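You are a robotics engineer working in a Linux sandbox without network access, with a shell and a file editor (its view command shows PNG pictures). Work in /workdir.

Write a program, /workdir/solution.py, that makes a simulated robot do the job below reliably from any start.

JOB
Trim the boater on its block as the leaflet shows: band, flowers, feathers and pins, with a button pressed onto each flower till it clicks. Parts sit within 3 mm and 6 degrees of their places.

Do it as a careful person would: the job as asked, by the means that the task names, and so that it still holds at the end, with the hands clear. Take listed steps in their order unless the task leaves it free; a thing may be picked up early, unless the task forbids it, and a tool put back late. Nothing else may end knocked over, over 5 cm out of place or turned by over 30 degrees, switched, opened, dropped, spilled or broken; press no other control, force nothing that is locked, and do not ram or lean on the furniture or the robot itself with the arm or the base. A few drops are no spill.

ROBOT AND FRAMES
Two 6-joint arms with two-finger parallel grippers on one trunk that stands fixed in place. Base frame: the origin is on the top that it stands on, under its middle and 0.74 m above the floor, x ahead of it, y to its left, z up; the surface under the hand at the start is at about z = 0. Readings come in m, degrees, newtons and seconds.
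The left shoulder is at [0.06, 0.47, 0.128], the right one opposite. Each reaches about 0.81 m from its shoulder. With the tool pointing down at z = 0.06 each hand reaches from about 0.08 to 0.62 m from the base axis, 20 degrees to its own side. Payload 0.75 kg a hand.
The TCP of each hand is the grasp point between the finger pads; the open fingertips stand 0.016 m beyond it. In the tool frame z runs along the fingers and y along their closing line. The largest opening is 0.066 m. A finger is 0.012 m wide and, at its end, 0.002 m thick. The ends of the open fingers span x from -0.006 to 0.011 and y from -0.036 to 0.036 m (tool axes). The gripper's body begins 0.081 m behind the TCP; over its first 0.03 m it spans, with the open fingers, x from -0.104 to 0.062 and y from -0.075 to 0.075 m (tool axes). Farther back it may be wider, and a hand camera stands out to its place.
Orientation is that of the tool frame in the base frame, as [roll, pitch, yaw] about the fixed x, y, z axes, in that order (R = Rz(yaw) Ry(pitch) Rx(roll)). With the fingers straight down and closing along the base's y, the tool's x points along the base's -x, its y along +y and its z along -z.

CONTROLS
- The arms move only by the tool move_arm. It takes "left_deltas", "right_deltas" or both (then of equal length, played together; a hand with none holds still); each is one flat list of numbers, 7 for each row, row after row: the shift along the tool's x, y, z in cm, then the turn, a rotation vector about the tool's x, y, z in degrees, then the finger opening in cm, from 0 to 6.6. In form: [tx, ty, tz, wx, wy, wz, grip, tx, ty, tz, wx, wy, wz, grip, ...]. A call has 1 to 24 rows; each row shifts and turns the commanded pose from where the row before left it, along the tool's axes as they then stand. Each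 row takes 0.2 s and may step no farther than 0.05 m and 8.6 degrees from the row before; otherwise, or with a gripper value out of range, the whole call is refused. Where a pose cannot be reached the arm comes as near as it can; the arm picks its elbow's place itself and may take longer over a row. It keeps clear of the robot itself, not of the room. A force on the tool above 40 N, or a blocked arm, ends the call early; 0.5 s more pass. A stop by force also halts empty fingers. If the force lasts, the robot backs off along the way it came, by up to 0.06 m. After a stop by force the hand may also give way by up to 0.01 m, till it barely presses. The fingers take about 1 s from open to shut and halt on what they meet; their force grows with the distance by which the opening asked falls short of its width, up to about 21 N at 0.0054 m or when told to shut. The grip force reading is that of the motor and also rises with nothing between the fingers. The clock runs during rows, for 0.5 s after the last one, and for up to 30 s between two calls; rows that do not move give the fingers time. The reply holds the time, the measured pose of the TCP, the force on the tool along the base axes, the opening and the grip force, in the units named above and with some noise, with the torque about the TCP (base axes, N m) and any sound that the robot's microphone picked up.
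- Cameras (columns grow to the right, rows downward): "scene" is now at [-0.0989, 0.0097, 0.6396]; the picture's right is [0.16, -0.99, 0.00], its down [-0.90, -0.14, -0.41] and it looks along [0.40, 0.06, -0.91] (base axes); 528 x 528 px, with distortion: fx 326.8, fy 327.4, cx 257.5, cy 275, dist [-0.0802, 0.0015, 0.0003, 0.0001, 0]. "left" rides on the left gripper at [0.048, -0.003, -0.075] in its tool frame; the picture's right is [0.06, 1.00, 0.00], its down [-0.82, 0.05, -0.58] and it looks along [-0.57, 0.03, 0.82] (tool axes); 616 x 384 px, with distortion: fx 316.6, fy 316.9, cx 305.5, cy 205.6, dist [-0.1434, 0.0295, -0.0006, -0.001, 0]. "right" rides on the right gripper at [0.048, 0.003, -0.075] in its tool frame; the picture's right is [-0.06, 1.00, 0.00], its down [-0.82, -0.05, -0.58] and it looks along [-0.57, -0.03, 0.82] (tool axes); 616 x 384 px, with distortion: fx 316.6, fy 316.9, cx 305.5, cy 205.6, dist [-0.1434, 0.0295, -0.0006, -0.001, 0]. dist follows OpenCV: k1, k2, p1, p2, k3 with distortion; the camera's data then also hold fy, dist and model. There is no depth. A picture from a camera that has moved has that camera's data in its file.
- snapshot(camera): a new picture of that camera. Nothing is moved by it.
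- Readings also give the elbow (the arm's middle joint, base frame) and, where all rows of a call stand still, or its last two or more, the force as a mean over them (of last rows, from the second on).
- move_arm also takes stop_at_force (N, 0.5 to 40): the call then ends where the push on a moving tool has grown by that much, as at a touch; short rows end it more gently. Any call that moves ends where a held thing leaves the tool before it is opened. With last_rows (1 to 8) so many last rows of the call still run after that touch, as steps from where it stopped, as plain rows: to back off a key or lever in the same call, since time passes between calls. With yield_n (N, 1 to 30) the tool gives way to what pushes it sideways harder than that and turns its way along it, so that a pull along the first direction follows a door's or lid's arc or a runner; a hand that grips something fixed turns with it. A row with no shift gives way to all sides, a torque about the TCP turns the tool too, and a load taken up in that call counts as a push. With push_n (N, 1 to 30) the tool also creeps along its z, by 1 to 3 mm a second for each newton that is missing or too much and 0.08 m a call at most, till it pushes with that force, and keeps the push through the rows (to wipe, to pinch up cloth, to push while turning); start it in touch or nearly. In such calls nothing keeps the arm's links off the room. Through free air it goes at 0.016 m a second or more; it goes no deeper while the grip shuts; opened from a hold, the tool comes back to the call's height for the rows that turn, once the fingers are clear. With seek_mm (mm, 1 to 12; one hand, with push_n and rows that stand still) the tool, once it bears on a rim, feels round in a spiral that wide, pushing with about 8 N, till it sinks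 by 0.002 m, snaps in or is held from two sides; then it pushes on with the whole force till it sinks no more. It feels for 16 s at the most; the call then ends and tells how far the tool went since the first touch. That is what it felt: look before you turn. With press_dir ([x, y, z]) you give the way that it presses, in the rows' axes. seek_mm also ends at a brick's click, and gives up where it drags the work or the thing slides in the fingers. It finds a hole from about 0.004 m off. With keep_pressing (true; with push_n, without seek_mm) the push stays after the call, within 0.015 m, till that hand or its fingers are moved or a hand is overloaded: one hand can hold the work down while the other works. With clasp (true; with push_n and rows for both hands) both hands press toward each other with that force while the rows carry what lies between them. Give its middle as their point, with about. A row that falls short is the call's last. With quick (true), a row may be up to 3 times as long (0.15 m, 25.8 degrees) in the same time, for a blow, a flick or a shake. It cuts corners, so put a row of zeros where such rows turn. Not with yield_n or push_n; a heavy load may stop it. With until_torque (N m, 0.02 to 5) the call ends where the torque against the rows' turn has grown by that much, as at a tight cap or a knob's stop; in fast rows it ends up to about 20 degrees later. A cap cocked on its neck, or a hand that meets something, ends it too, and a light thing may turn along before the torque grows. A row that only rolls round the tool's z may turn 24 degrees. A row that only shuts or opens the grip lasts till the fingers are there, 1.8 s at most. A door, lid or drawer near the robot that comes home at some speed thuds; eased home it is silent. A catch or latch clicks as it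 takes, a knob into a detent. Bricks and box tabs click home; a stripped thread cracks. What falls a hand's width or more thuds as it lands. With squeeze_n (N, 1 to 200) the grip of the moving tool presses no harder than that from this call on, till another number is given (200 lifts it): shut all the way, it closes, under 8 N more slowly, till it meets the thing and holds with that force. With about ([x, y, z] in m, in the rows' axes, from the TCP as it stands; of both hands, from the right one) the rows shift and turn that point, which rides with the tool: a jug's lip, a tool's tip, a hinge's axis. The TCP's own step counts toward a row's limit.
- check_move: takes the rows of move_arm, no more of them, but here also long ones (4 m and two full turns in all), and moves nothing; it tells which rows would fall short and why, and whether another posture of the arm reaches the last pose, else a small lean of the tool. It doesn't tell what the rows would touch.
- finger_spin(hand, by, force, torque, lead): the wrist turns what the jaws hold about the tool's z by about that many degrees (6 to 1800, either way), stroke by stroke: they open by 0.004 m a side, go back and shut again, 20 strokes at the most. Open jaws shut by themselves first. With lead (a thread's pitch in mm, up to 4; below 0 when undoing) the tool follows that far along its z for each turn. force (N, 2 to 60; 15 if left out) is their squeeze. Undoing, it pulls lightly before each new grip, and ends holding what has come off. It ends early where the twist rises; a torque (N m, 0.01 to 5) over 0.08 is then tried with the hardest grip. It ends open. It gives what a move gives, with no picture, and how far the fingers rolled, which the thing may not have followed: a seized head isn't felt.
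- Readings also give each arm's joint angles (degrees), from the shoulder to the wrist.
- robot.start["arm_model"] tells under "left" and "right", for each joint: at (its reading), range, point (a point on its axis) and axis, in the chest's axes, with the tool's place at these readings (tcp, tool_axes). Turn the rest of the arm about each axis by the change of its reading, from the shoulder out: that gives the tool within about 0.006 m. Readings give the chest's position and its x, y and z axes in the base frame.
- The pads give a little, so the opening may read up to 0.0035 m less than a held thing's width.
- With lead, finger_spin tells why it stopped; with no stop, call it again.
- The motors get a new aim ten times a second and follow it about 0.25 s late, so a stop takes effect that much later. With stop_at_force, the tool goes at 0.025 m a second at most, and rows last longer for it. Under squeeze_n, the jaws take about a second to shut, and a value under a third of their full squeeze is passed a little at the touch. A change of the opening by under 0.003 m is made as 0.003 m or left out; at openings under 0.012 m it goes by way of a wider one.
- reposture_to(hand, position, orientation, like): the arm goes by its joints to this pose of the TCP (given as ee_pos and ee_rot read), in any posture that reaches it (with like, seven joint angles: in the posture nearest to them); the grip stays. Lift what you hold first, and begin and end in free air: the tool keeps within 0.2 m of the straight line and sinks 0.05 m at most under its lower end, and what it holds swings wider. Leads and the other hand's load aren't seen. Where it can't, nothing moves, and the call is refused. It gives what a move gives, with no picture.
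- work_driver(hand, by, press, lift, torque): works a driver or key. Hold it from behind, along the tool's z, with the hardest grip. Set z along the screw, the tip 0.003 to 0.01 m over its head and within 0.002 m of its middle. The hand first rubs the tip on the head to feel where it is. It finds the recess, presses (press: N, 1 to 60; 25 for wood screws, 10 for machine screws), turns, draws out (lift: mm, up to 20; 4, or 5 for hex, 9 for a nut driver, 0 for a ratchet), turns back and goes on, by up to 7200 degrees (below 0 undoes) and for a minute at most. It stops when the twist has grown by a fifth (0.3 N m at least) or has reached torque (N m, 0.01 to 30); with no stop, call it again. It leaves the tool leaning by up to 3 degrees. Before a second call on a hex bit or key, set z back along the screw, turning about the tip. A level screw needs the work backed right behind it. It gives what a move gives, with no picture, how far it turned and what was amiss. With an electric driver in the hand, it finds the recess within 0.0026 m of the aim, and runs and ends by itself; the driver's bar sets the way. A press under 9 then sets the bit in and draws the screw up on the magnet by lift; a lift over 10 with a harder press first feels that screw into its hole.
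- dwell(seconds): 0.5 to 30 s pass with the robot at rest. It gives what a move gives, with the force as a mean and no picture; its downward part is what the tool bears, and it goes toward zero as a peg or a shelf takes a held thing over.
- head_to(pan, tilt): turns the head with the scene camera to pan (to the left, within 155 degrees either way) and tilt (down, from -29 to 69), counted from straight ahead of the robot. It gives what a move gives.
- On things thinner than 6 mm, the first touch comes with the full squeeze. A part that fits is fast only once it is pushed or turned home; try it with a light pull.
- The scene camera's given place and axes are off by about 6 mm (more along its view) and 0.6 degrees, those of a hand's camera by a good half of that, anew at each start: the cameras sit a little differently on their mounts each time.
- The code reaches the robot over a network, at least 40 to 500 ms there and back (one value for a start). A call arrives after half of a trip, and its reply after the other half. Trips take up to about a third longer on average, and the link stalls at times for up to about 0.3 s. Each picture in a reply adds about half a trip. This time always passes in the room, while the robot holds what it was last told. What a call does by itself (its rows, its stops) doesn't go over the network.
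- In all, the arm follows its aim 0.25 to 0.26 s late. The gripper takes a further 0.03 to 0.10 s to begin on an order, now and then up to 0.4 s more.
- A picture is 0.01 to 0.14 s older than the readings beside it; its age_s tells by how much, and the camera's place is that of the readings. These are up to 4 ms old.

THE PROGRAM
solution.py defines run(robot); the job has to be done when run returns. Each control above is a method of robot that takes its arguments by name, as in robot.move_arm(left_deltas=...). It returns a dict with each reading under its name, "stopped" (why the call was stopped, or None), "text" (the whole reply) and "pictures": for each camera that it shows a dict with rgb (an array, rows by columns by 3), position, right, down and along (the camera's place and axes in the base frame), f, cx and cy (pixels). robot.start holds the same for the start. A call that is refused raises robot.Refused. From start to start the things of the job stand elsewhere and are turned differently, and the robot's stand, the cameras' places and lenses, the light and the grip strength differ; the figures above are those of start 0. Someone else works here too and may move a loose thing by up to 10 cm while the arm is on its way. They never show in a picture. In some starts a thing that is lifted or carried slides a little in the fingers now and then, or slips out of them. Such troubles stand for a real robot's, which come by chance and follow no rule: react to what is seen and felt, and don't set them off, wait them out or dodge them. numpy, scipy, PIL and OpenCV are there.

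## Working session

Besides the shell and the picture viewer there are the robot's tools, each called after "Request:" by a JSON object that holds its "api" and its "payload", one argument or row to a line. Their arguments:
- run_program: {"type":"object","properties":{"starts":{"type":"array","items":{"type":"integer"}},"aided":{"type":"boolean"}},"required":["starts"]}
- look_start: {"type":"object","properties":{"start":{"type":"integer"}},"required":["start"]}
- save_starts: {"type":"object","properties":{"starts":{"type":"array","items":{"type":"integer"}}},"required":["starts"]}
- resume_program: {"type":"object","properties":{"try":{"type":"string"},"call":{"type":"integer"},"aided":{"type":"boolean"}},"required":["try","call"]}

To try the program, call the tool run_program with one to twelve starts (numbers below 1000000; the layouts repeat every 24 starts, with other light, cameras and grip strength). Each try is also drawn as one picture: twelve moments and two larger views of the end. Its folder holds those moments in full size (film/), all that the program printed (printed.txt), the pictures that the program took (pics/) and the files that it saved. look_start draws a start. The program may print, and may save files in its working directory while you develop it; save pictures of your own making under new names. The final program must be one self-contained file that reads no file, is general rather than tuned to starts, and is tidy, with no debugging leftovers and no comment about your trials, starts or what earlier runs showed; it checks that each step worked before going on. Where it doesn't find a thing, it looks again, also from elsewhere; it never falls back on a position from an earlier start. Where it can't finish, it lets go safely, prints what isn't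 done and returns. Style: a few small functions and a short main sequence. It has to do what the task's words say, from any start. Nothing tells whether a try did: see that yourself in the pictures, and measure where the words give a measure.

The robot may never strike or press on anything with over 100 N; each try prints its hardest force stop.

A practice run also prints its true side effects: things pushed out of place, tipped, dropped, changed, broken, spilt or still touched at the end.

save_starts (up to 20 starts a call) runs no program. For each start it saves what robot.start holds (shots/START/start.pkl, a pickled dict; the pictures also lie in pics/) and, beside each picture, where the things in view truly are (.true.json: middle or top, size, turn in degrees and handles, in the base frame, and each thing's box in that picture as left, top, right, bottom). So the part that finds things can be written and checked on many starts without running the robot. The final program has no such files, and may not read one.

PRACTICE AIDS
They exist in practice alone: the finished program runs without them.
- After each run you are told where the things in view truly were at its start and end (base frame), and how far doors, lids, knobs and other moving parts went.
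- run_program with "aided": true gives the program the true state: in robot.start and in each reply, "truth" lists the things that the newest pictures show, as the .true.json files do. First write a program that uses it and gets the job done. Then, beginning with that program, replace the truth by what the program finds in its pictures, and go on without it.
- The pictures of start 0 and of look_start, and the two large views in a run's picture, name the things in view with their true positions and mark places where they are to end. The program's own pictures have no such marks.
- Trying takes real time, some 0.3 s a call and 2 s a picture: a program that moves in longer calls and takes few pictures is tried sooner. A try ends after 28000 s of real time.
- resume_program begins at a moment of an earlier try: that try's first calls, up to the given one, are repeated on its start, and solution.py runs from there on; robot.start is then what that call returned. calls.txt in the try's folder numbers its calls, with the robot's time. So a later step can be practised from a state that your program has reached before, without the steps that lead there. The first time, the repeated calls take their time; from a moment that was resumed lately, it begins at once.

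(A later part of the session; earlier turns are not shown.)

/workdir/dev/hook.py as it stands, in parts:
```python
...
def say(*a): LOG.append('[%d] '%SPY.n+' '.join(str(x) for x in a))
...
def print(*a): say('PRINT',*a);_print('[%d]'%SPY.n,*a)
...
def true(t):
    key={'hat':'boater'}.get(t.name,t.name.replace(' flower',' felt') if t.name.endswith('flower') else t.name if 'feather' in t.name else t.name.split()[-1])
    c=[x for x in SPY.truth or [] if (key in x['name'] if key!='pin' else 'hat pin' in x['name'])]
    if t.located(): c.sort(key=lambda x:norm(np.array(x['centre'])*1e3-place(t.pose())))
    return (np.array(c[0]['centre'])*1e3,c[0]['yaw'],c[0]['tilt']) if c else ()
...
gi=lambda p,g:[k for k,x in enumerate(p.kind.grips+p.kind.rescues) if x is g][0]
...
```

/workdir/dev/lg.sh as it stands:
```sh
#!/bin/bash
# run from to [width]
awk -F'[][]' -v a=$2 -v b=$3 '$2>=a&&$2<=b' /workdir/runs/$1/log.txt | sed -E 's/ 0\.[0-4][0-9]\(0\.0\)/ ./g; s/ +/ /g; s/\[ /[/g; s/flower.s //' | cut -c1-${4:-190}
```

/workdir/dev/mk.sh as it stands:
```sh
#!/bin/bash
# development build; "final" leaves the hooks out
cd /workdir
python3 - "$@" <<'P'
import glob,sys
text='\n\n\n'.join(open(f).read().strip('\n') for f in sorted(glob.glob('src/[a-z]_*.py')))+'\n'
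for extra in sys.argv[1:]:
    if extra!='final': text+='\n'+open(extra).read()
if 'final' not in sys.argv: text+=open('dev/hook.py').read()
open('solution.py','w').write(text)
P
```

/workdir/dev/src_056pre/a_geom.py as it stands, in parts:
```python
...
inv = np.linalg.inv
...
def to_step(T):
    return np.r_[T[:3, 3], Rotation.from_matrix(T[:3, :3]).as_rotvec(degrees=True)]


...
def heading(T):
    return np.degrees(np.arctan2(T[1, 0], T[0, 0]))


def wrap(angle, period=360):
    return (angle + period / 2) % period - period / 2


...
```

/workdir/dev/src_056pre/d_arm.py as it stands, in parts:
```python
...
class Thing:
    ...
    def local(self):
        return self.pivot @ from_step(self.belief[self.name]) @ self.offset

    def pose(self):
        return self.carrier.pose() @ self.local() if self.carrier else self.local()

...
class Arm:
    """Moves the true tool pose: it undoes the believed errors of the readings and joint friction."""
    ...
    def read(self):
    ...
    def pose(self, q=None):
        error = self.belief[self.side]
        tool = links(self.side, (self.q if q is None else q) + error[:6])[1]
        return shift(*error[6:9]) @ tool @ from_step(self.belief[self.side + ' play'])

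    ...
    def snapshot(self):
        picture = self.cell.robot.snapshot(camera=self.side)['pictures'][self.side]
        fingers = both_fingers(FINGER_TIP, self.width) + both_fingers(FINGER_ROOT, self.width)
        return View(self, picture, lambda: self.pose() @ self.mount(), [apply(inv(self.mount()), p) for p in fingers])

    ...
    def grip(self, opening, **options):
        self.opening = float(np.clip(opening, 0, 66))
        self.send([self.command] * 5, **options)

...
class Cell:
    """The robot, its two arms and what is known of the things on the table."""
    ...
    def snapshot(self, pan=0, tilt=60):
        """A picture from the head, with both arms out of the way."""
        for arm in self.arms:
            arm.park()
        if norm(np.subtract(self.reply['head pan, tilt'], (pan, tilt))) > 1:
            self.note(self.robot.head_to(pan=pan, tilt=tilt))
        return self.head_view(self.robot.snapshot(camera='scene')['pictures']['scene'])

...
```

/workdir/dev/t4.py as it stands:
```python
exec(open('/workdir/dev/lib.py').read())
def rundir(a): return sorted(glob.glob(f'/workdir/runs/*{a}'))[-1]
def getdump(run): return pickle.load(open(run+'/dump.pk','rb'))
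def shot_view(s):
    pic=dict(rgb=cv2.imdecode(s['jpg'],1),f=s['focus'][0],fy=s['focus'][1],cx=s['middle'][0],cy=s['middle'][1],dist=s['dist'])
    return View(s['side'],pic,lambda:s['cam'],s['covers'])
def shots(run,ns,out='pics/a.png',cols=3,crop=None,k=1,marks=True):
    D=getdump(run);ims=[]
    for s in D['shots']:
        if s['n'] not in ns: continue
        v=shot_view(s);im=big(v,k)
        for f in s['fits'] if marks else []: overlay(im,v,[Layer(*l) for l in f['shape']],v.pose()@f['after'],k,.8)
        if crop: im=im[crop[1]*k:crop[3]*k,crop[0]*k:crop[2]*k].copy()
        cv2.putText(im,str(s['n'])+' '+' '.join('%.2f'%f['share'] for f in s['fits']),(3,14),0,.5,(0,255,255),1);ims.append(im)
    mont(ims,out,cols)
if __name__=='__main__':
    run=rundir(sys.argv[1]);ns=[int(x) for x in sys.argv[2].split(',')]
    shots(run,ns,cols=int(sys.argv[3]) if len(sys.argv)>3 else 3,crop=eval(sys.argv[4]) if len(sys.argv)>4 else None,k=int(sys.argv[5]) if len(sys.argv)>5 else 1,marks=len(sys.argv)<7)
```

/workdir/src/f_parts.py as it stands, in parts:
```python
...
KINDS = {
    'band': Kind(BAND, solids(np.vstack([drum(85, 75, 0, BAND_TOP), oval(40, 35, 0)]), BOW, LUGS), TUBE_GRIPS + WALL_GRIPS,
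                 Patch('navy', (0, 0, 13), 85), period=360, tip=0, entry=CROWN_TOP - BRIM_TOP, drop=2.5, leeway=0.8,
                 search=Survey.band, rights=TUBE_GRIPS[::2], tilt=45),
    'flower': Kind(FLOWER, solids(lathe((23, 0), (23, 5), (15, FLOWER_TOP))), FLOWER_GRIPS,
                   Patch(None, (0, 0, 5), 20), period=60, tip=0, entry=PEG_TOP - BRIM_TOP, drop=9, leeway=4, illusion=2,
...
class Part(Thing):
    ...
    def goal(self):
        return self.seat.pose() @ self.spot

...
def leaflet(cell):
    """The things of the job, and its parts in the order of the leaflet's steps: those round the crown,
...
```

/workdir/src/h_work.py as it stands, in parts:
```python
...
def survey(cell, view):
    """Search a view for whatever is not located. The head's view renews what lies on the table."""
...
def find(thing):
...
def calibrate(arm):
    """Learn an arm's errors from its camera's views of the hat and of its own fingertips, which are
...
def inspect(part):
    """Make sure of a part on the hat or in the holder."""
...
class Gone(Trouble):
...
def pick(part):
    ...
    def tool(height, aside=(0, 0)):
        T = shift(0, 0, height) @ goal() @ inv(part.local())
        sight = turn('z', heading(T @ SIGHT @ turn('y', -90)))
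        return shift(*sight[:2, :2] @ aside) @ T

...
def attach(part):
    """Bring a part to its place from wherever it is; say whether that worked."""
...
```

```bash
cd /workdir; cp -r src dev/src_056; tail -3 runs/056_start400/printed.txt | cut -c1-200; for r in runs/056_*; do echo $r $(grep -o "straightened.*" $r/log.txt | cut -d' ' -f2,3 | tr '\n' ';'); grep "rest.*\(feather\|band\)" $r/log.txt | awk -F'[][]' '$2>450' | sed -E 's/rest.* ([0-9.]+)\([0-9.]+\) (band|green|purple)/\1 \2/; s/\[[0-9. -]*\] yaw.*off//; s/ +/ /g; s/ feather//' | tr '\n' ' ' | cut -c1-700; echo; done
```

```text
[420] the blue flower's button is not where it was; trying again
[704] The boater is trimmed.
[704] calls 704 pictures 155 time 1313.5 cpu 202 MB 672
runs/056_start400
[494] 0.86 band [-0.2 0.9 -0.9 -0.3 0.1 -0.1] [575] 0.98 green [ 96.5 458.3 -21.7 2.4 -1. -94. ] [630] 0.91 green [-0.3 0.1 0.3 0.5 0.1 2.4] [633] 0.99 purple [ 61.6 406.6 -22.4 -0.4 1. -89. ] [689] 0.92 purple [-0.4 -0.2 0. 0.3 -0.1 2.9] [693] 0.89 band [-0.1 1. -0.7 -0.1 -0.1 -0.3] [701] 0.91 green [-0.6 -0.2 -0.5 -0.2 -0. 4.1] [703] 0.91 purple [-0.7 -0. -0.3 0. -0.2 4.1] 

runs/056_start401
[521] 0.81 band [ 0.2 -0.1 -0.4 -0.1 -0. -0.5] [603] 0.99 green [ 90.4 443.6 -22. -0.3 1.2 -82.7] [661] 0.91 green [ 0.1 -0.3 -0.5 -0.7 -0.4 1.4] [664] 0.99 purple [ 55.6 393.1 -23.1 -0.4 0.9 -82.1] [716] 0.90 purple [-0.3 -0.3 -0.5 -0.3 -0.4 1.9] [720] 0.84 band [ 0.2 0.5 -0.4 -0. -0.3 -0.9] [727] 0.90 green [-0.4 0.1 -0.4 0.4 -0.1 3.4] [729] 0.91 purple [-0.7 0.2 -0.3 0.6 -0.1 4. ] 

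runs/056_start402 band True;green feather;purple feather;
[507] 0.86 band [ 0.1 0.4 -0.8 -0.2 0.1 0.4] [588] 0.99 green [114.9 457.7 -20.7 2.8 -1.1 -95. ] [601] 0.99 green [114.8 458.2 -21.3 -0.1 0.7 -91. ] [662] 0.91 green [ 0.3 0.2 0.4 -4.2 -1.9 2.8] [679] 0.91 green [ 0. -0. -0.2 0.6 0.1 -0. ] [682] 0.99 purple [ 81.3 404.3 -22.4 -0.4 1.3 -91.9] [745] 0.90 purple [-0.5 0. -0. 0.8 0. 1.3] [749] 0.87 band [ 0.1 0.6 -0.7 -0.2 0.2 0.1] [756] 0.91 green [-0.2 0.2 -0. 0.4 -0.2 -1.1] [758] 0.92 purple [-0.8 -0.3 -0.9 -0.6 -0.2 4.4] [775] 0.93 purple [-0.1 0.1 -0.1 0.6 -0.2 0.8] [779] 0.87 band [ 0.5 0.4 -0.7 -0.2 0.2 -0.1] [786] 0.91 green [-0.1 0.2 0. 0.7 -0.3 -0.6] [788] 0.92 purple [-0.1 -0.4 -0.6 -0.4 -0.2 0.7] 

runs/056_start403 band True;purple feather;
[532] 0.89 band [-0.1 0.8 -0.7 -0.3 0.2 0.2] [609] 0.97 green [116.8 457.8 -22.7 2.5 -1.6 -95.9] [672] 0.91 green [-0.2 -0.2 -0.4 0.3 0. 2. ] [675] 0.99 purple [ 77.2 406.5 -22.7 -0.6 0.8 -93. ] [731] 0.88 purple [ 0.2 0. 0.2 -4.1 -1.3 2.5] [749] 0.92 purple [-0.2 -0.2 -0.6 0.1 0.1 0.2] [753] 0.91 band [ 0.3 0.9 -1. -0.3 0.1 -0. ] [761] 0.94 green [-0.3 -0. -0.1 0.2 -0.4 2.1] [763] 0.90 purple [-0.2 -0.2 -0.3 -0.3 -0.5 0.5] 

runs/056_start404 band True;band True;purple feather;green feather;
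[576] 0.70 band [-0.3 0.2 -0.1 0.4 1.5 1.3] [598] 0.93 band [-0.3 -0.1 0.2 0.1 -0.3 -0.1] [673] 0.97 green [ 87.6 452.8 -20.8 1.8 -0.7 -92.3] [729] 0.89 green [0.5 0.3 0.1 0.2 0.1 4. ] [732] 0.98 purple [ 50.7 400. -23.8 -1.3 1.8 -86.4] [789] 0.92 purple [ 0.2 0.1 -0.1 -1.4 0.7 4.9] [807] 0.95 purple [ 0.3 -0.3 -0.5 0.2 0.1 2.7] [811] 0.87 band [ 1. 0.7 -0.3 0.3 -0.2 -0.9] [819] 0.88 green [-0.2 0.4 0.4 0.1 0. 5.1] [834] 0.92 green [-0.1 -0.1 -0.2 0. -0.1 1.9] [836] 0.93 purple [ 0.2 -0.2 -0.3 0.2 -0.1 3.1] [840] 0.86 band [ 1.7 0.6 -0.5 0.2 -0.2 -0.8] [848] 0.90 green [-0.1 0. -0.1 -0. -0.1 1.6] [850] 0.93 purple [ 0.3 -0.5 -0.5 -0. 0. 3.2] 

runs/056_start405 red flower;yellow flower;green feather;purple feather;
[454] 0.87 band [-0.2 -0.1 -0.9 -0.2 0.3 0.6] [533] 0.98 green [ 62.6 490.8 -20.4 1.1 -0.4 -87.7] [595] 0.90 green [-0.6 -0.6 -0.7 -0.1 0.1 4.9] [612] 0.89 green [-0.3 0.1 -0.4 0.4 0.1 -1.2] [615] 0.99 purple [ 26.4 440.8 -22.3 -0.2 0.7 -81.4] [665] 0.89 purple [-0.3 0.2 -0.1 0.7 -0.2 2.4] [669] 0.86 band [-0.3 0.1 -1.3 -0.3 0.4 0.6] [676] 0.90 green [-0.2 0.2 0.1 0. -0.4 0. ] [678] 0.93 purple [-0.8 0.3 0. 0.1 -0.2 4.8] [695] 0.90 purple [-0.5 -0.2 -0.5 0.1 -0. -0.4] [699] 0.84 band [-0. 0.1 -1.2 -0.1 0.4 0.6] [706] 0.90 green [-0.1 0.3 0.2 -0. -0.3 -0.7] [708] 0.91 purple [-0.4 -0. -0.4 -0.4 -0.2 -1.2] 

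runs/056_start406 green feather;purple feather;
[502] 0.99 green [108. 459.6 -21.3 0.6 -0.5 -92.6] [569] 0.90 green [-0.3 0.1 0. 0.5 0. 3.3] [572] 0.99 purple [ 65.6 408.9 -23.1 -0.5 0.9 -88.7] [622] 0.91 purple [-0.5 0.1 -0. 0.6 0. 3.3] [626] 0.89 band [ 0.6 1. -0.4 0.1 -0.2 -0.3] [634] 0.92 green [-0.6 -0.2 -0.5 0. 0.1 4.7] [652] 0.89 green [-0.4 -0.1 -0.2 -0.1 -0. 0.5] [654] 0.92 purple [-0.7 -0.2 -0.7 0.1 0. 6. ] [674] 0.92 purple [-0.4 -0.1 -0.4 -0.1 0.2 2.1] [678] 0.90 band [ 0.6 1. -0.3 0.2 -0.2 -0.3] [686] 0.91 green [-0.5 -0. -0.4 -0.1 0.1 0.2] [688] 0.95 purple [-0.1 -0.3 -0.5 -0.7 -0.1 0.3] 

runs/056_start407 green feather;purple feather;
[505] 0.99 green [105.9 440.8 -23.5 -0.8 1.3 -86.9] [563] 0.93 green [ 0.7 0.4 -0. 0.4 -0.1 3.6] [566] 0.97 purple [ 70.2 388.1 -22.9 -0.7 1.5 -87.9] [614] 0.88 purple [-0.3 0.2 -0.1 0.4 -0.2 1.4] [618] 0.89 band [ 0.1 0.5 -0.6 0.1 -0.3 -0.2] [626] 0.89 green [ 0.4 0.3 0. 0.7 -0.1 5.4] [641] 0.89 green [-0. -0.1 -0.6 0.6 -0.1 2.2] [643] 0.90 purple [-0.4 -0.3 -0.8 0.3 -0. 5.2] [660] 0.91 purple [-0. -0.5 -1. -0.1 0.2 -0.3] [664] 0.91 band [ 0.9 0. -0.5 0. 0. -0.3] [672] 0.89 green [-0.1 -0.1 -0.5 -0. 0. 2.6] [674] 0.93 purple [-0.1 -0.4 -0.7 -0.9 -0. 0.2] 
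```

View /workdir/runs/056_start404/film.png

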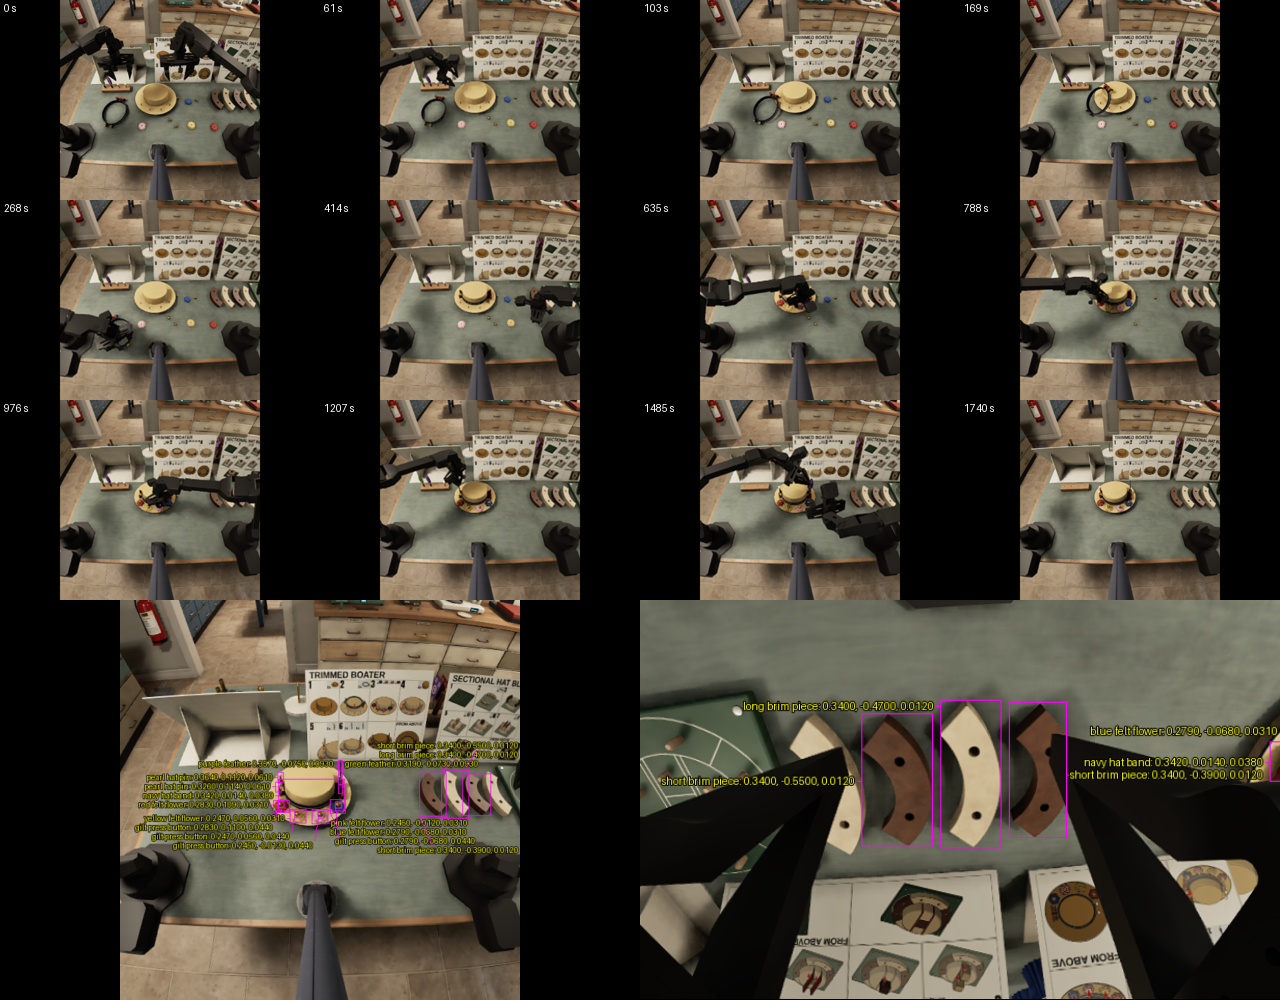

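```bash
cd /workdir; cat > dev/k12.py <<'P'

def run(robot):
    cell = Cell(robot);first,last = leaflet(cell);find(cell['hat'])
    for arm in cell.arms[::-1]: calibrate(arm)
    survey(cell, cell.snapshot())
    KINDS['feather']=KINDS['feather']._replace(leeway=30,drop=DROP)
    F=last[-2:]
    for f in F: f.kind=KINDS['feather']
    def rel(p): return wrap(true(p)[1]-true(cell['band'])[1]-90),true(p)[2]
    _let=let_go;_grip=Arm.grip
    def let(arm,part,T,seat):
        if part in F:
            say('X before',part.name[0],gi(part,part.grip),'true',*rel(part),'believed %.1f'%wrap(heading(part.pose())-heading(cell['band'].pose())-90),'world err %.1f'%wrap(heading(part.pose())-true(part)[1]),'inhand',to_step(part.grip.tool@part.local())[3:],'z',true(part)[0][2])
        _let(arm,part,T,seat)
        if part in F: arm.snapshot();say('X after',*rel(part))
    globals()['let_go']=let
    for p in [first[0]]+F:
        if not attach(p): return print('FAILED',p.name)
        if p in F: say('X look',*rel(p),'est %.1f'%heading(inv(p.goal())@p.pose()))
    for n in range(N):
      try:
        p=F[n%2];inspect(p);say('X again',*rel(p),'est %.1f'%heading(inv(p.goal())@p.pose()))
        if n>1:
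            pick(p);attach(p);say('X look',*rel(p),'est %.1f'%heading(inv(p.goal())@p.pose()))
      except Trouble as t: print(n,t)
N=6;DROP=8
P
dev/mk.sh dev/k12.py; python3 -c "import solution"
```

```text
(no output)
```

Request:
{"api": "run_program", "payload": {
  "starts": [400,406,407],
  "aided": true
}}

```text
start 400: the program ran to its end; ended at 469 s after 224 calls; force stops 0; side effects: none; picture: runs/057_start400/film.png
truly, at the start (base frame, m): navy hat band middle [0.191, 0.291, 0.013], turned 30.0 degrees; green feather middle [0.421, 0.385, 0.07], turned -90.0 degrees; pearl hat pin middle [0.42, 0.285, 0.038], turned -90.0 degrees; purple feather middle [0.421, 0.335, 0.07], turned -90.0 degrees; pearl hat pin middle [0.42, 0.235, 0.038], turned -90.0 degrees; red felt flower middle [0.192, -0.011, 0.006], turned -152.0 degrees; yellow felt flower middle [0.094, -0.294, 0.006], turned 39.0 degrees; pink felt flower middle [0.182, -0.224, 0.006], turned 63.0 degrees; blue felt flower middle [0.422, -0.291, 0.006], turned -64.0 degrees; gilt press button middle [0.432, 0.145, 0.007], turned 86.0 degrees; gilt press button middle [0.407, -0.211, 0.007], turned 167.0 degrees; gilt press button middle [0.332, -0.134, 0.007], turned 40.0 degrees; gilt press button middle [0.239, -0.167, 0.007], turned -165.0 degrees; plain boater middle [0.342, 0.02, 0.055], turned -90.0 degrees; feather holder middle [0.42, 0.31, 0.014], turned -90.0 degrees; leaflet middle [0.588, -0.153, 0.133], turned -90.0 degrees
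truly, at the end (base frame, m): navy hat band middle [0.342, 0.015, 0.038], turned -89.0 degrees; green feather middle [0.26, -0.107, 0.026], turned -28.0 degrees; pearl hat pin middle [0.419, 0.285, 0.038], turned -89.0 degrees; purple feather middle [0.361, -0.073, 0.093], turned 14.0 degrees; pearl hat pin middle [0.42, 0.235, 0.038], turned -89.0 degrees; red felt flower middle [0.192, -0.011, 0.006], turned -152.0 degrees; yellow felt flower middle [0.094, -0.294, 0.006], turned 39.0 degrees; pink felt flower middle [0.182, -0.224, 0.006], turned 63.0 degrees; blue felt flower middle [0.422, -0.291, 0.006], turned -64.0 degrees; gilt press button middle [0.432, 0.145, 0.007], turned 86.0 degrees; gilt press button middle [0.407, -0.211, 0.007], turned 167.0 degrees; gilt press button middle [0.332, -0.134, 0.007], turned 40.0 degrees; gilt press button middle [0.239, -0.167, 0.007], turned -165.0 degrees; plain boater middle [0.342, 0.02, 0.055], turned -90.0 degrees; leaflet middle [0.588, -0.153, 0.133], turned -90.0 degrees; short brim piece middle [0.34, -0.39, 0.012], turned 90.0 degrees
[222] 0 the green feather is not where it was
[224] Traceback (most recent call last):
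  File "solution.py", line 2099, in run
    _run(spy)
    ~~~~^^^^^
  File "solution.py", line 2004, in run
    p=F[n%2];inspect(p);say('X again',*rel(p),'est %.1f'%heading(inv(p.goal())@p.pose()))
             ~~~~~~~^^^
  File "solution.py", line 2046, in g
    out=f(*a,**k);after(out,*a,**k);return out
  File "solution.py", line 1659, in inspect
    for view in views_of(part, cell.arms):
                ~~~~~~~~^^^^^^^^^^^^^^^^^
  File "solution.py", line 1626, in views_of
    cell, middle = part.cell, apply(part.pose(), part.cloud).mean(0) if not part.carrier else place(part.pose())
                                    ~~~~~~~~~^^
  File "solution.py", line 548, in pose
    return self.carrier.pose() @ self.local() if self.carrier else self.local()
                                                                   ~~~~~~~~~~^^
  File "solution.py", line 545, in local
    return self.pivot @ from_step(self.belief[self.name]) @ self.offset
           ~~~~~~~~~~~^~~~~~~~~~~~~~~~~~~~~~~~~~~~~~~~~~~
ValueError: matmul: Input operand 0 does not have enough dimensions (has 0, gufunc core with signature (n?,k),(k,m?)->(n?,m?) requires 1)

[224] calls 224 pictures 48 time 468.9 cpu 80 MB 240

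start 406: the program ran to its end; ended at 842 s after 385 calls; force stops 0; side effects: none; picture: runs/057_start406/film.png
truly, at the start (base frame, m): navy hat band middle [0.136, 0.235, 0.013], turned 175.0 degrees; green feather middle [0.382, 0.335, 0.07], turned -90.0 degrees; pearl hat pin middle [0.38, 0.235, 0.038], turned -90.0 degrees; purple feather middle [0.382, 0.285, 0.07], turned -90.0 degrees; pearl hat pin middle [0.38, 0.185, 0.038], turned -90.0 degrees; red felt flower middle [0.105, -0.079, 0.006], turned -92.0 degrees; yellow felt flower middle [0.374, -0.165, 0.006], turned 110.0 degrees; pink felt flower middle [0.038, -0.245, 0.006], turned -173.0 degrees; blue felt flower middle [0.312, -0.299, 0.006], turned 22.0 degrees; gilt press button middle [0.216, -0.164, 0.007], turned -122.0 degrees; gilt press button middle [0.3, -0.195, 0.007], turned -172.0 degrees; gilt press button middle [0.05, -0.144, 0.007], turned -75.0 degrees; gilt press button middle [0.112, -0.2, 0.007], turned 121.0 degrees; plain boater middle [0.292, -0.03, 0.055], turned -90.0 degrees; feather holder middle [0.38, 0.26, 0.014], turned -90.0 degrees; leaflet middle [0.526, 0.26, 0.133], turned 90.0 degrees
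truly, at the end (base frame, m): navy hat band middle [0.292, -0.035, 0.038], turned -92.0 degrees; green feather middle [0.27, -0.123, 0.093], turned -11.0 degrees; pearl hat pin middle [0.379, 0.235, 0.038], turned -90.0 degrees; purple feather middle [0.308, -0.125, 0.093], turned -2.0 degrees; pearl hat pin middle [0.38, 0.185, 0.038], turned -90.0 degrees; red felt flower middle [0.105, -0.079, 0.006], turned -92.0 degrees; yellow felt flower middle [0.374, -0.165, 0.006], turned 110.0 degrees; pink felt flower middle [0.038, -0.245, 0.006], turned -173.0 degrees; blue felt flower middle [0.312, -0.299, 0.006], turned 22.0 degrees; gilt press button middle [0.216, -0.164, 0.007], turned -122.0 degrees; gilt press button middle [0.3, -0.195, 0.007], turned -172.0 degrees; gilt press button middle [0.05, -0.144, 0.007], turned -75.0 degrees; gilt press button middle [0.112, -0.2, 0.007], turned 121.0 degrees; long brim piece middle [0.29, -0.52, 0.012], turned 0.0 degrees; short brim piece middle [0.29, -0.44, 0.012], turned 90.0 degrees; short brim piece middle [0.29, -0.6, 0.012], turned 90.0 degrees
[385] hat yaw 0 | bba 0,-1,0 y-2 t0 | gfe -3,0,0 y-11 t0 BAD | pfe -3,-2,0 y-2 t0 BAD
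[385] calls 385 pictures 91 time 841.9 cpu 140 MB 250

start 407: the program ran to its end; ended at 747 s after 377 calls; force stops 0; side effects: none; picture: runs/057_start407/film.png
truly, at the start (base frame, m): navy hat band middle [0.149, 0.288, 0.013], turned -141.0 degrees; green feather middle [0.379, 0.316, 0.07], turned -88.0 degrees; pearl hat pin middle [0.381, 0.216, 0.038], turned -88.0 degrees; purple feather middle [0.381, 0.266, 0.07], turned -88.0 degrees; pearl hat pin middle [0.383, 0.166, 0.038], turned -88.0 degrees; red felt flower middle [0.09, -0.173, 0.006], turned 86.0 degrees; yellow felt flower middle [0.367, -0.267, 0.006], turned -63.0 degrees; pink felt flower middle [0.389, -0.362, 0.006], turned -158.0 degrees; blue felt flower middle [0.193, -0.227, 0.006], turned -44.0 degrees; gilt press button middle [0.091, 0.042, 0.007], turned -12.0 degrees; gilt press button middle [0.266, -0.187, 0.007], turned 145.0 degrees; gilt press button middle [0.051, -0.283, 0.007], turned 18.0 degrees; gilt press button middle [0.368, -0.193, 0.007], turned 78.0 degrees; plain boater middle [0.292, -0.03, 0.055], turned -90.0 degrees; feather holder middle [0.38, 0.241, 0.014], turned -88.0 degrees; leaflet middle [0.542, -0.19, 0.133], turned -88.0 degrees
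truly, at the end (base frame, m): navy hat band middle [0.293, -0.034, 0.038], turned -92.0 degrees; green feather middle [0.27, -0.119, 0.093], turned 10.0 degrees; pearl hat pin middle [0.379, 0.215, 0.038], turned -87.0 degrees; purple feather middle [0.31, -0.123, 0.093], turned -12.0 degrees; pearl hat pin middle [0.382, 0.166, 0.038], turned -86.0 degrees; red felt flower middle [0.09, -0.173, 0.006], turned 86.0 degrees; yellow felt flower middle [0.367, -0.267, 0.006], turned -63.0 degrees; pink felt flower middle [0.389, -0.362, 0.006], turned -158.0 degrees; blue felt flower middle [0.193, -0.227, 0.006], turned -44.0 degrees; gilt press button middle [0.091, 0.042, 0.007], turned -12.0 degrees; gilt press button middle [0.266, -0.187, 0.007], turned 145.0 degrees; gilt press button middle [0.051, -0.283, 0.007], turned 18.0 degrees; gilt press button middle [0.368, -0.193, 0.007], turned 78.0 degrees; long brim piece middle [0.29, -0.52, 0.012], turned 0.0 degrees; short brim piece middle [0.29, -0.44, 0.012], turned 90.0 degrees; short brim piece middle [0.29, -0.6, 0.012], turned 90.0 degrees
[377] hat yaw -2 | bba 1,0,0 y0 t0 | gfe 0,3,0 y12 t4 BAD | pfe 2,1,0 y-10 t1 BAD
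[377] calls 377 pictures 91 time 746.5 cpu 146 MB 249
```

```bash
cd /workdir; for r in runs/057_*; do echo $r; grep "X " $r/log.txt | sed -E 's/^\[[0-9]+\] X //; s/ +/ /g; s/\.0 / /g' | tr '\n' '|' | sed 's/|before/\nbefore/g'; echo; done
```

```text
runs/057_start400
before g 19 true 1 2 believed -1.8 world err -2.4 inhand [-0.2 -0.1 -1.5] z 100.0|after 6 5
before g 0 true 0 1 believed -0 world err 0.4 inhand [-0.3 0. 0.1] z 93.0|after 0 0|look 0 0 est 1.4
before p 21 true 4 9 believed -0.3 world err -4.2 inhand [-2.5 -1.1 -0. ] z 100.0|after 13 0|look 13 0 est 12.1|again 13 0 est 14.2| p=F[n%2];inspect(p);say('X again',*rel(p),'est %.1f'%heading(inv(p.goal())@p.pose()))|
runs/057_start406
before g 19 true 6 2 believed 0.2 world err -5.5 inhand [-0.1 -0.1 0. ] z 99.0|after 8 5
before g 0 true -1 1 believed -0 world err -0.2 inhand [0.1 0.2 0.3] z 93.0|after 0 1|look 0 1 est 0.5
before p 21 true 4 1 believed 0.1 world err -3.6 inhand [ 0.1 -0. -0.1] z 101.0|after 4 1|look 4 1 est 2.3|again 0 0 est -1.8|again 4 1 est 2.3|again 0 0 est -2.5
before g 17 true 1 0 believed 0.3 world err -1 inhand [0. 0.2 0.2] z 101.0|after 2 1|look 2 1 est -0.2|again 4 0 est 3.2
before p 21 true 2 1 believed 0.1 world err -2.2 inhand [-1.2 -0.4 -0.5] z 100.0|after 5 0|look 5 0 est 3.1|again 1 0 est 0.4
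before g 17 true 4 1 believed 0.6 world err -4.2 inhand [-0.2 0.2 -0.1] z 101.0|after 6 0|look 6 0 est 6.0|again 5 0 est 4.5
before p 21 true 3 2 believed 1.2 world err -2.5 inhand [ 0.8 0.5 -0.6] z 102.0|after 4 4
before p 0 true 1 1 believed -0 world err -0.8 inhand [ 0.6 -0.2 0.1] z 93.0|after 0 0|look 0 0 est 0.2|
runs/057_start407
before g 19 true 1 0 believed -0.4 world err -1 inhand [0.1 0. 0.7] z 100.0|after 3 0|look 3 0 est 2.2
before p 21 true 2 0 believed 0.1 world err -1.4 inhand [-0.2 -0.2 -0.1] z 102.0|after 3 4
before p 0 true 2 0 believed 0 world err -1.7 inhand [ 0.2 0.3 -0. ] z 93.0|after 1 0|look 1 0 est 1.5|again 3 0 est 4.6|again 1 0 est 1.8|again 3 0 est 3.8
before g 17 true -2 2 believed -0.3 world err 1.8 inhand [ 0.6 0.2 -1.1] z 100.0|after -5 0|look -5 0 est -7.2|again 1 0 est -0.7
before p 21 true 4 1 believed 0.8 world err -2.8 inhand [-0.8 -0.4 0.5] z 100.0|after 25 5
before p 0 true 0 2 believed 0 world err 0.4 inhand [ 0.3 -0.1 -0.1] z 93.0|after 0 0|look 0 0 est 1.2|again -59 5 est -62.8
before g 19 true 2 0 believed -1 world err -3.3 inhand [0.6 0.3 0.1] z 100.0|after 3 0|look 3 0 est 2.6|again 0 0 est -2.2
before p 21 true -1 7 believed 0.3 world err 2.1 inhand [ 0.3 0. -0.4] z 97.0|after -10 1|look -10 1 est -14.7|
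```

```bash
cd /workdir; grep -n "X before p" runs/057_start400/log.txt | cut -c1-20; bash dev/lg.sh 057_start400 186 224 210 | cut -c1-215
```

```text
85:[209] X before p 
[193] hold r 0.97(0.5) 0.97(0.6) 0.78(0.3) purple feather [361.8 -73.4 105.9] yaw 1.0 tilt 0.4 TRUE [360. -73. 147.] 8.0 1 | in hand [0.1 -0.2 0.5 0.6 -0. 0. ] w7.9
[196] descend left 1.0 [-1.2 0.6 0.1 -0.3 0.1 0.2] [-1.6, -1.5, 2.3]
[197] hold r 0.98(0.8) 0.82(0.2) 0.78(0.4) purple feather [361.7 -71.1 84. ] yaw 1.0 tilt 0.5 TRUE [360. -71. 125.] 7.0 1 | in hand [0. -0.1 0.5 0.8 0.1 0.1] w7.9
[203] descend left -0.3 [-0.1 -0.2 0.7 -0.4 0.3 -0.1] [2.0, 0.7, -0.1]
[204] hold r 0.95(0.4) 0.82(0.3) 0.78(0.2) purple feather [361.8 -71.4 76.5] yaw 1.1 tilt 0.5 TRUE [360. -71. 118.] 7.0 1 | in hand [0. -0.1 0.5 0.7 0.1 0.2] w7.9
[208] descend left 0.2 [-0.5 0.2 0.3 -0.4 0.4 0.1] [0.5, -1.0, 3.5]
[209] hold r 0.81(0.1) 0.86(0.8) 0.77(1.5) purple feather [361.9 -72.6 59.8] yaw 0.8 tilt 4.0 TRUE [357. -66. 100.] 5.0 9 | in hand [0.2 -0.8 0.9 -2.5 -1.1 -0. ] w7.9
[209] X before p 21 true 4.0 9 believed -0.3 world err -4.2 inhand [-2.5 -1.1 -0. ] z 100.0
[212] let go hat [342. 20. 55.] -90.0 0 band [342. 15. 38.] -89.0 0
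[213] X after 13.0 0
[215] rest 0.97(0.3) 0.95(0.5) 0.93(0.7) purple feather [361.9 -72.8 51. ] yaw 13.0 tilt 0.3 TRUE [361. -73. 93.] 14.0 0 off [-0.4 -0.3 -0.3 -0.1 0. 12.1]
[215] inspected purple feather True
[215] X look 13.0 0 est 12.1
[217] rest 0.97(0.6) 0.92(0.1) 0.58(0.0) green feather [324.7 -73.2 51.4] yaw 140.9 tilt 4.1 TRUE [260. -107. 26.] -28.0 116 off [0. 0. 0. -1.9 -5.3 139.9]
[219] rest 0.94(0.5) 0.96(0.2) . green feather [324.5 -73.3 51.3] yaw -59.1 tilt 4.4 TRUE [260. -107. 26.] -28.0 116 off [0. 0. -0. -3.9 2.3 -60. ]
[222] rest 0.96(0.9) 0.88(0.2) 0.57(0.0) green feather [324.5 -73.6 51.4] yaw 40.8 tilt 4.4 TRUE [260. -107. 26.] -28.0 116 off [-0. 0. 0. -4.1 -1.5 40. ]
[222] PRINT 0 the green feather is not where it was
[224] rest 0.95(0.2) 0.93(0.3) 0.92(0.9) purple feather [362. -73. 50.6] yaw 15.1 tilt 0.7 TRUE [361. -73. 93.] 14.0 0 off [-0.5 -0.3 -0.7 -0.3 0.3 14.2]
[224] inspected purple feather True
[224] X again 13.0 0 est 14.2
[224] PRINT Traceback (most recent call last):
[224] PRINT calls 224 pictures 48 time 468.9 cpu 80 MB 240
```

```bash
cd /workdir; bash dev/lg.sh 057_start400 100 192 230 | grep -v "descend\|first\|calibr" | tail -32 | sed -E 's/ feather//; s/\| in hand.*//' | cut -c1-170; python3 dev/t4.py 057_start400 193,204,209,217 2
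```

```text
[102] closed 9.7 [0.5 -1.5 -0.9 -0. -0.4 0.1]
[111] hold r 1.00(0.7) 0.84(1.9) 0.60(0.0) 0.63(0.0) 0.60(1.0) green [322.2 -75.5 105.6] yaw 0.9 tilt 1.0 TRUE [322. -75. 146.] 1.0 0 
[116] hold r 0.97(0.6) 0.86(0.4) 0.54(0.0) 0.66(0.0) 0.54(1.2) green [324.1 -71.5 84. ] yaw -0.5 tilt 1.0 TRUE [323. -69. 125.] 1.0 2 
[120] hold r 0.92(0.4) 0.81(0.2) 0.58(0.0) 0.57(0.0) 0.58(1.0) green [323.9 -71.3 76.1] yaw -0.6 tilt 0.9 TRUE [322. -69. 117.] 1.0 2 
[125] hold r 0.97(0.9) 0.80(0.7) 0.60(0.0) 0.63(0.0) 0.60(4.8) green [323.1 -72.2 59.4] yaw -1.4 tilt 2.2 TRUE [322. -70. 100.] 1.0 2 
[125] X before g 19 true 1.0 2 believed -1.8 world err -2.4 inhand [-0.2 -0.1 -1.5] z 100.0
[128] let go hat [342. 20. 55.] -90.0 0 band [342. 16. 38.] -90.0 0
[129] X after 6.0 5
[133] rest 0.98(0.6) 0.93(0.5) 0.92(1.2) green [323.4 -71.8 52.1] yaw 4.2 tilt 4.7 TRUE [321. -68. 93.] 6.0 5 off [-0.4 0.4 1. -4.2 -1.7 3.7]
[133] inspected green False
[135] glance r 1.00(0.8) 0.80(0.5) 0.80(0.8) green [323.3 -72. 51.6] yaw 5.8 tilt 4.8 TRUE [321. -68. 93.] 6.0 5
[137] glance r 0.97(0.1) 0.73(0.2) 0.64(0.2) green [323.2 -72. 51.7] yaw 6.1 tilt 4.7 TRUE [321. -68. 93.] 6.0 5
[143] closed 3.2 [-0.7 -0.3 0.4 -0.3 0. 0.1]
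[143] X before g 0 true 0.0 1 believed -0.0 world err 0.4 inhand [-0.3 0. 0.1] z 93.0
[147] let go hat [342. 20. 55.] -90.0 0 band [342. 16. 38.] -90.0 0
[148] X after 0.0 0
[148] straightened green True
[150] rest 0.95(0.4) 0.92(0.3) 0.92(0.2) green [324.3 -72.4 51.4] yaw 2.1 tilt 0.4 TRUE [323. -73. 93.] 0.0 0 off [0.1 0.1 0.1 0.5 0. 1.4]
[150] inspected green True
[150] X look 0.0 0 est 1.4
[153] rest 1.00(0.9) . 0.99(0.9) 0.99(0.1) purple [417.4 336.5 27.7] yaw -89.0 tilt 0.5 TRUE [419. 335. 70.] -89.0 0 off [59.7 407.8 -21.9 -0.1 0.5 -89.6]
[153] inspected purple False
[153] GRIP purple left 3 8.6
[155] GRIP purple left 3 7.9
[157] glance l 0.96(0.4) 0.83(0.2) 0.70(0.6) purple [416.8 336.7 28.3] yaw -87.5 tilt 0.4 TRUE [419. 335. 70.] -89.0 0
[164] closed 3.2 [1.1 -0.4 2.5 -0.5 -0.9 -0.1]
[166] hold l 0.96(0.4) 0.83(0.2) 0.70(0.6) purple [420. 337.3 85.1] yaw -87.3 tilt 1.4 TRUE [421. 335. 126.] -87.0 2 
[166] meeting 21 4.2 [250. -60. 170.] -105.0
[170] hold l 0.96(0.4) 0.83(0.2) 0.70(0.6) purple [250.8 -58. 162.4] yaw -104.9 tilt 0.8 TRUE [251. -60. 203.] -105.0 1 
[175] glance r . . 0.93(1.3) purple [250.7 -59.1 162. ] yaw -106.2 tilt 1.2 TRUE [251. -61. 203.] -105.0 1
[177] glance r . . 0.85(0.5) purple [250.7 -59.1 161.6] yaw -106.2 tilt 1.2 TRUE [251. -61. 203.] -105.0 1
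[182] closed 7.9 [0.2 -0.2 0.2 0.6 -0.1 -0.1]
```

View /workdir/pics/a.png

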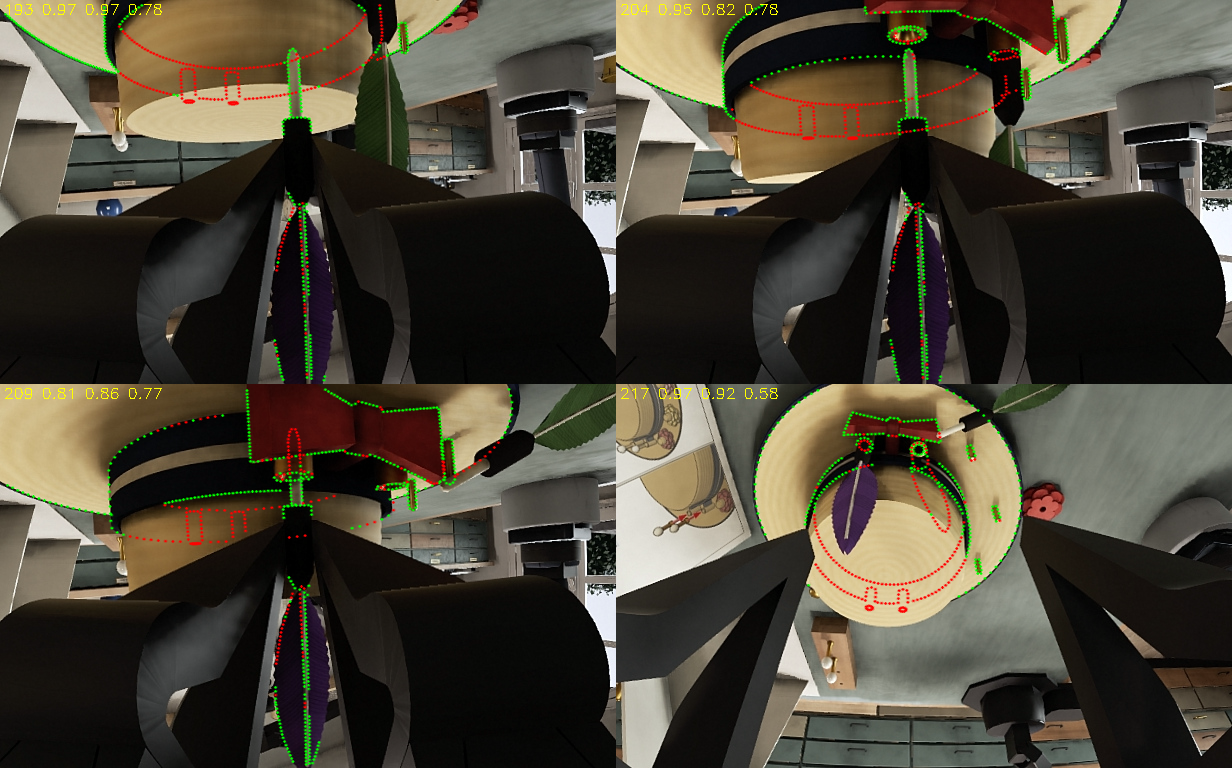

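```bash
cd /workdir; cat > dev/q5.py <<'P'
exec(open('/workdir/dev/t4.py').read().split("if __name__")[0])
D=getdump(rundir(sys.argv[1]))
for n,name,kw,r in D['log']:
    if int(sys.argv[2])<=n<=int(sys.argv[3]) and 'time' in r:
        T={k:t for t in r.get('truth',[]) for k in ('green','purple','band','boater') if k in t['name']}
        print(n,name[:4],len(kw.get('right_deltas',[]))//7,np.array(r['right_ee_pos'])*1e3,r['right_wrist_force'],'w%.1f'%(r['right_gripper_width']*1e3),r.get('heard') or '',*['%s %s %d %d'%(k[:2],(np.array(t['centre'])*1e3).astype(int),t['yaw'],t['tilt']) for k,t in T.items()])
P
python3 dev/q5.py 057_start400 203 212; grep -n "X before p\|X after 25" runs/057_start407/log.txt | cut -c1-30
```

```text
203 move 3 [365.9 -79.1  99.1] [2.0, 0.7, -0.1] w7.9  ba [342  16  38] -90 0 gr [323 -73  93] 0 0 pu [360 -71 118] 7 1 bo [342  20  55] -90 0
205 move 5 [366.4 -79.5  93.1] [-0.4, -0.7, 2.7] w7.9  ba [342  16  38] -90 0 gr [323 -73  93] 0 0 pu [360 -71 111] 7 1 bo [342  20  55] -90 0
206 move 4 [366.9 -78.9  88. ] [0.2, 0.1, 3.1] w7.9  ba [341  16  45] -89 2 gr [314 -78 124] 34 11 pu [358 -65 106] 5 9 bo [341  20  62] -89 2
207 move 4 [366.  -79.3  84. ] [0.9, 0.4, 3.4] w7.9  ba [342  15  38] -89 0 gr [ 260 -107   26] -27 116 pu [357 -65 102] 5 9 bo [342  20  55] -90 0
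208 move 3 [366.  -79.5  82.1] [0.5, -1.0, 3.5] w7.9  ba [342  15  38] -89 0 gr [ 260 -107   26] -27 116 pu [357 -65 100] 5 9 bo [342  20  55] -90 0
210 move 5 [366.2 -79.7  81. ] [-1.6, -1.8, 2.2] w19.8  ba [342  15  38] -89 0 gr [ 260 -107   26] -28 116 pu [361 -73  93] 14 0 bo [342  20  55] -90 0
211 move 3 [370.1 -87.2  82.5] [-0.3, 0.9, -5.4] w19.8  ba [342  15  38] -89 0 gr [ 260 -107   26] -28 116 pu [361 -73  93] 14 0 bo [342  20  55] -90 0
212 move 6 [ 393.4 -123.3  105.6] [-0.7, 0.8, -4.6] w19.8  ba [342  15  38] -89 0 gr [ 260 -107   26] -28 116 pu [361 -73  93] 14 0 bo [342  20  55] -90 0
75:[176] X before p 21 true 2.
84:[192] X before p 0 true 2.0
137:[273] X before p 21 true 4
139:[277] X after 25.0 5
146:[288] X before p 0 true 0.
193:[369] X before p 21 true -
```

```bash
cd /workdir && ls src dev | head -100 && cat dev/mk.sh && wc -l src/*.py && diff -r src dev/src_056 && echo same
```

```text
dev:
b1.py
b2.py
ba1.py
ba2.pkl
ba2.py
base0.py
bows.pk
c1.py
c2.py
c3.py
data.py
e1.py
e2.py
e3.py
e4.py
e5.py
edge.py
f1.py
f2.py
f3.py
f4.py
f5.py
f6.py
f7.py
fing.py
fingers.pk
fingers2.pk
fviews.pk
g1.py
hook.py
j1.py
j2.py
j3.py
j4.py
j5.py
j6.py
k1.py
k10.py
k11.py
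k12.py
k2.py
k3.py
k4.py
k5.py
k6.py
k6b.py
k7.py
k8.py
k9.py
kfit.py
kfit2.py
kin.py
kq.py
lg.sh
lib.py
m1.py
m2.py
m3.py
m4.py
m5.py
mk.sh
mont.py
p1.py
p2.py
p3.py
p4.py
p5.py
p6.py
p7.py
p8.py
p9.py
plot.py
probe.pk
q1.py
q2.py
q3.py
q4.py
q5.py
rec.py
s0.py
s1.py
s1.sh
s10.py
s11.py
s12.py
s13.py
s2.py
s3.py
s4.py
s5.py
s6.py
s7.py
s8.py
s9.py
src_030
src_031
src_033
src_037
src_042
#!/bin/bash
# development build; "final" leaves the hooks out
cd /workdir
python3 - "$@" <<'P'
import glob,sys
text='\n\n\n'.join(open(f).read().strip('\n') for f in sorted(glob.glob('src/[a-z]_*.py')))+'\n'
for extra in sys.argv[1:]:
    if extra!='final': text+='\n'+open(extra).read()
if 'final' not in sys.argv: text+=open('dev/hook.py').read()
open('solution.py','w').write(text)
P
  110 src/a_geom.py
  219 src/b_vision.py
  156 src/c_shapes.py
  341 src/d_arm.py
  195 src/e_survey.py
  161 src/f_parts.py
  130 src/f_strays.py
  144 src/g_plan.py
  517 src/h_work.py
 1973 total
same
```

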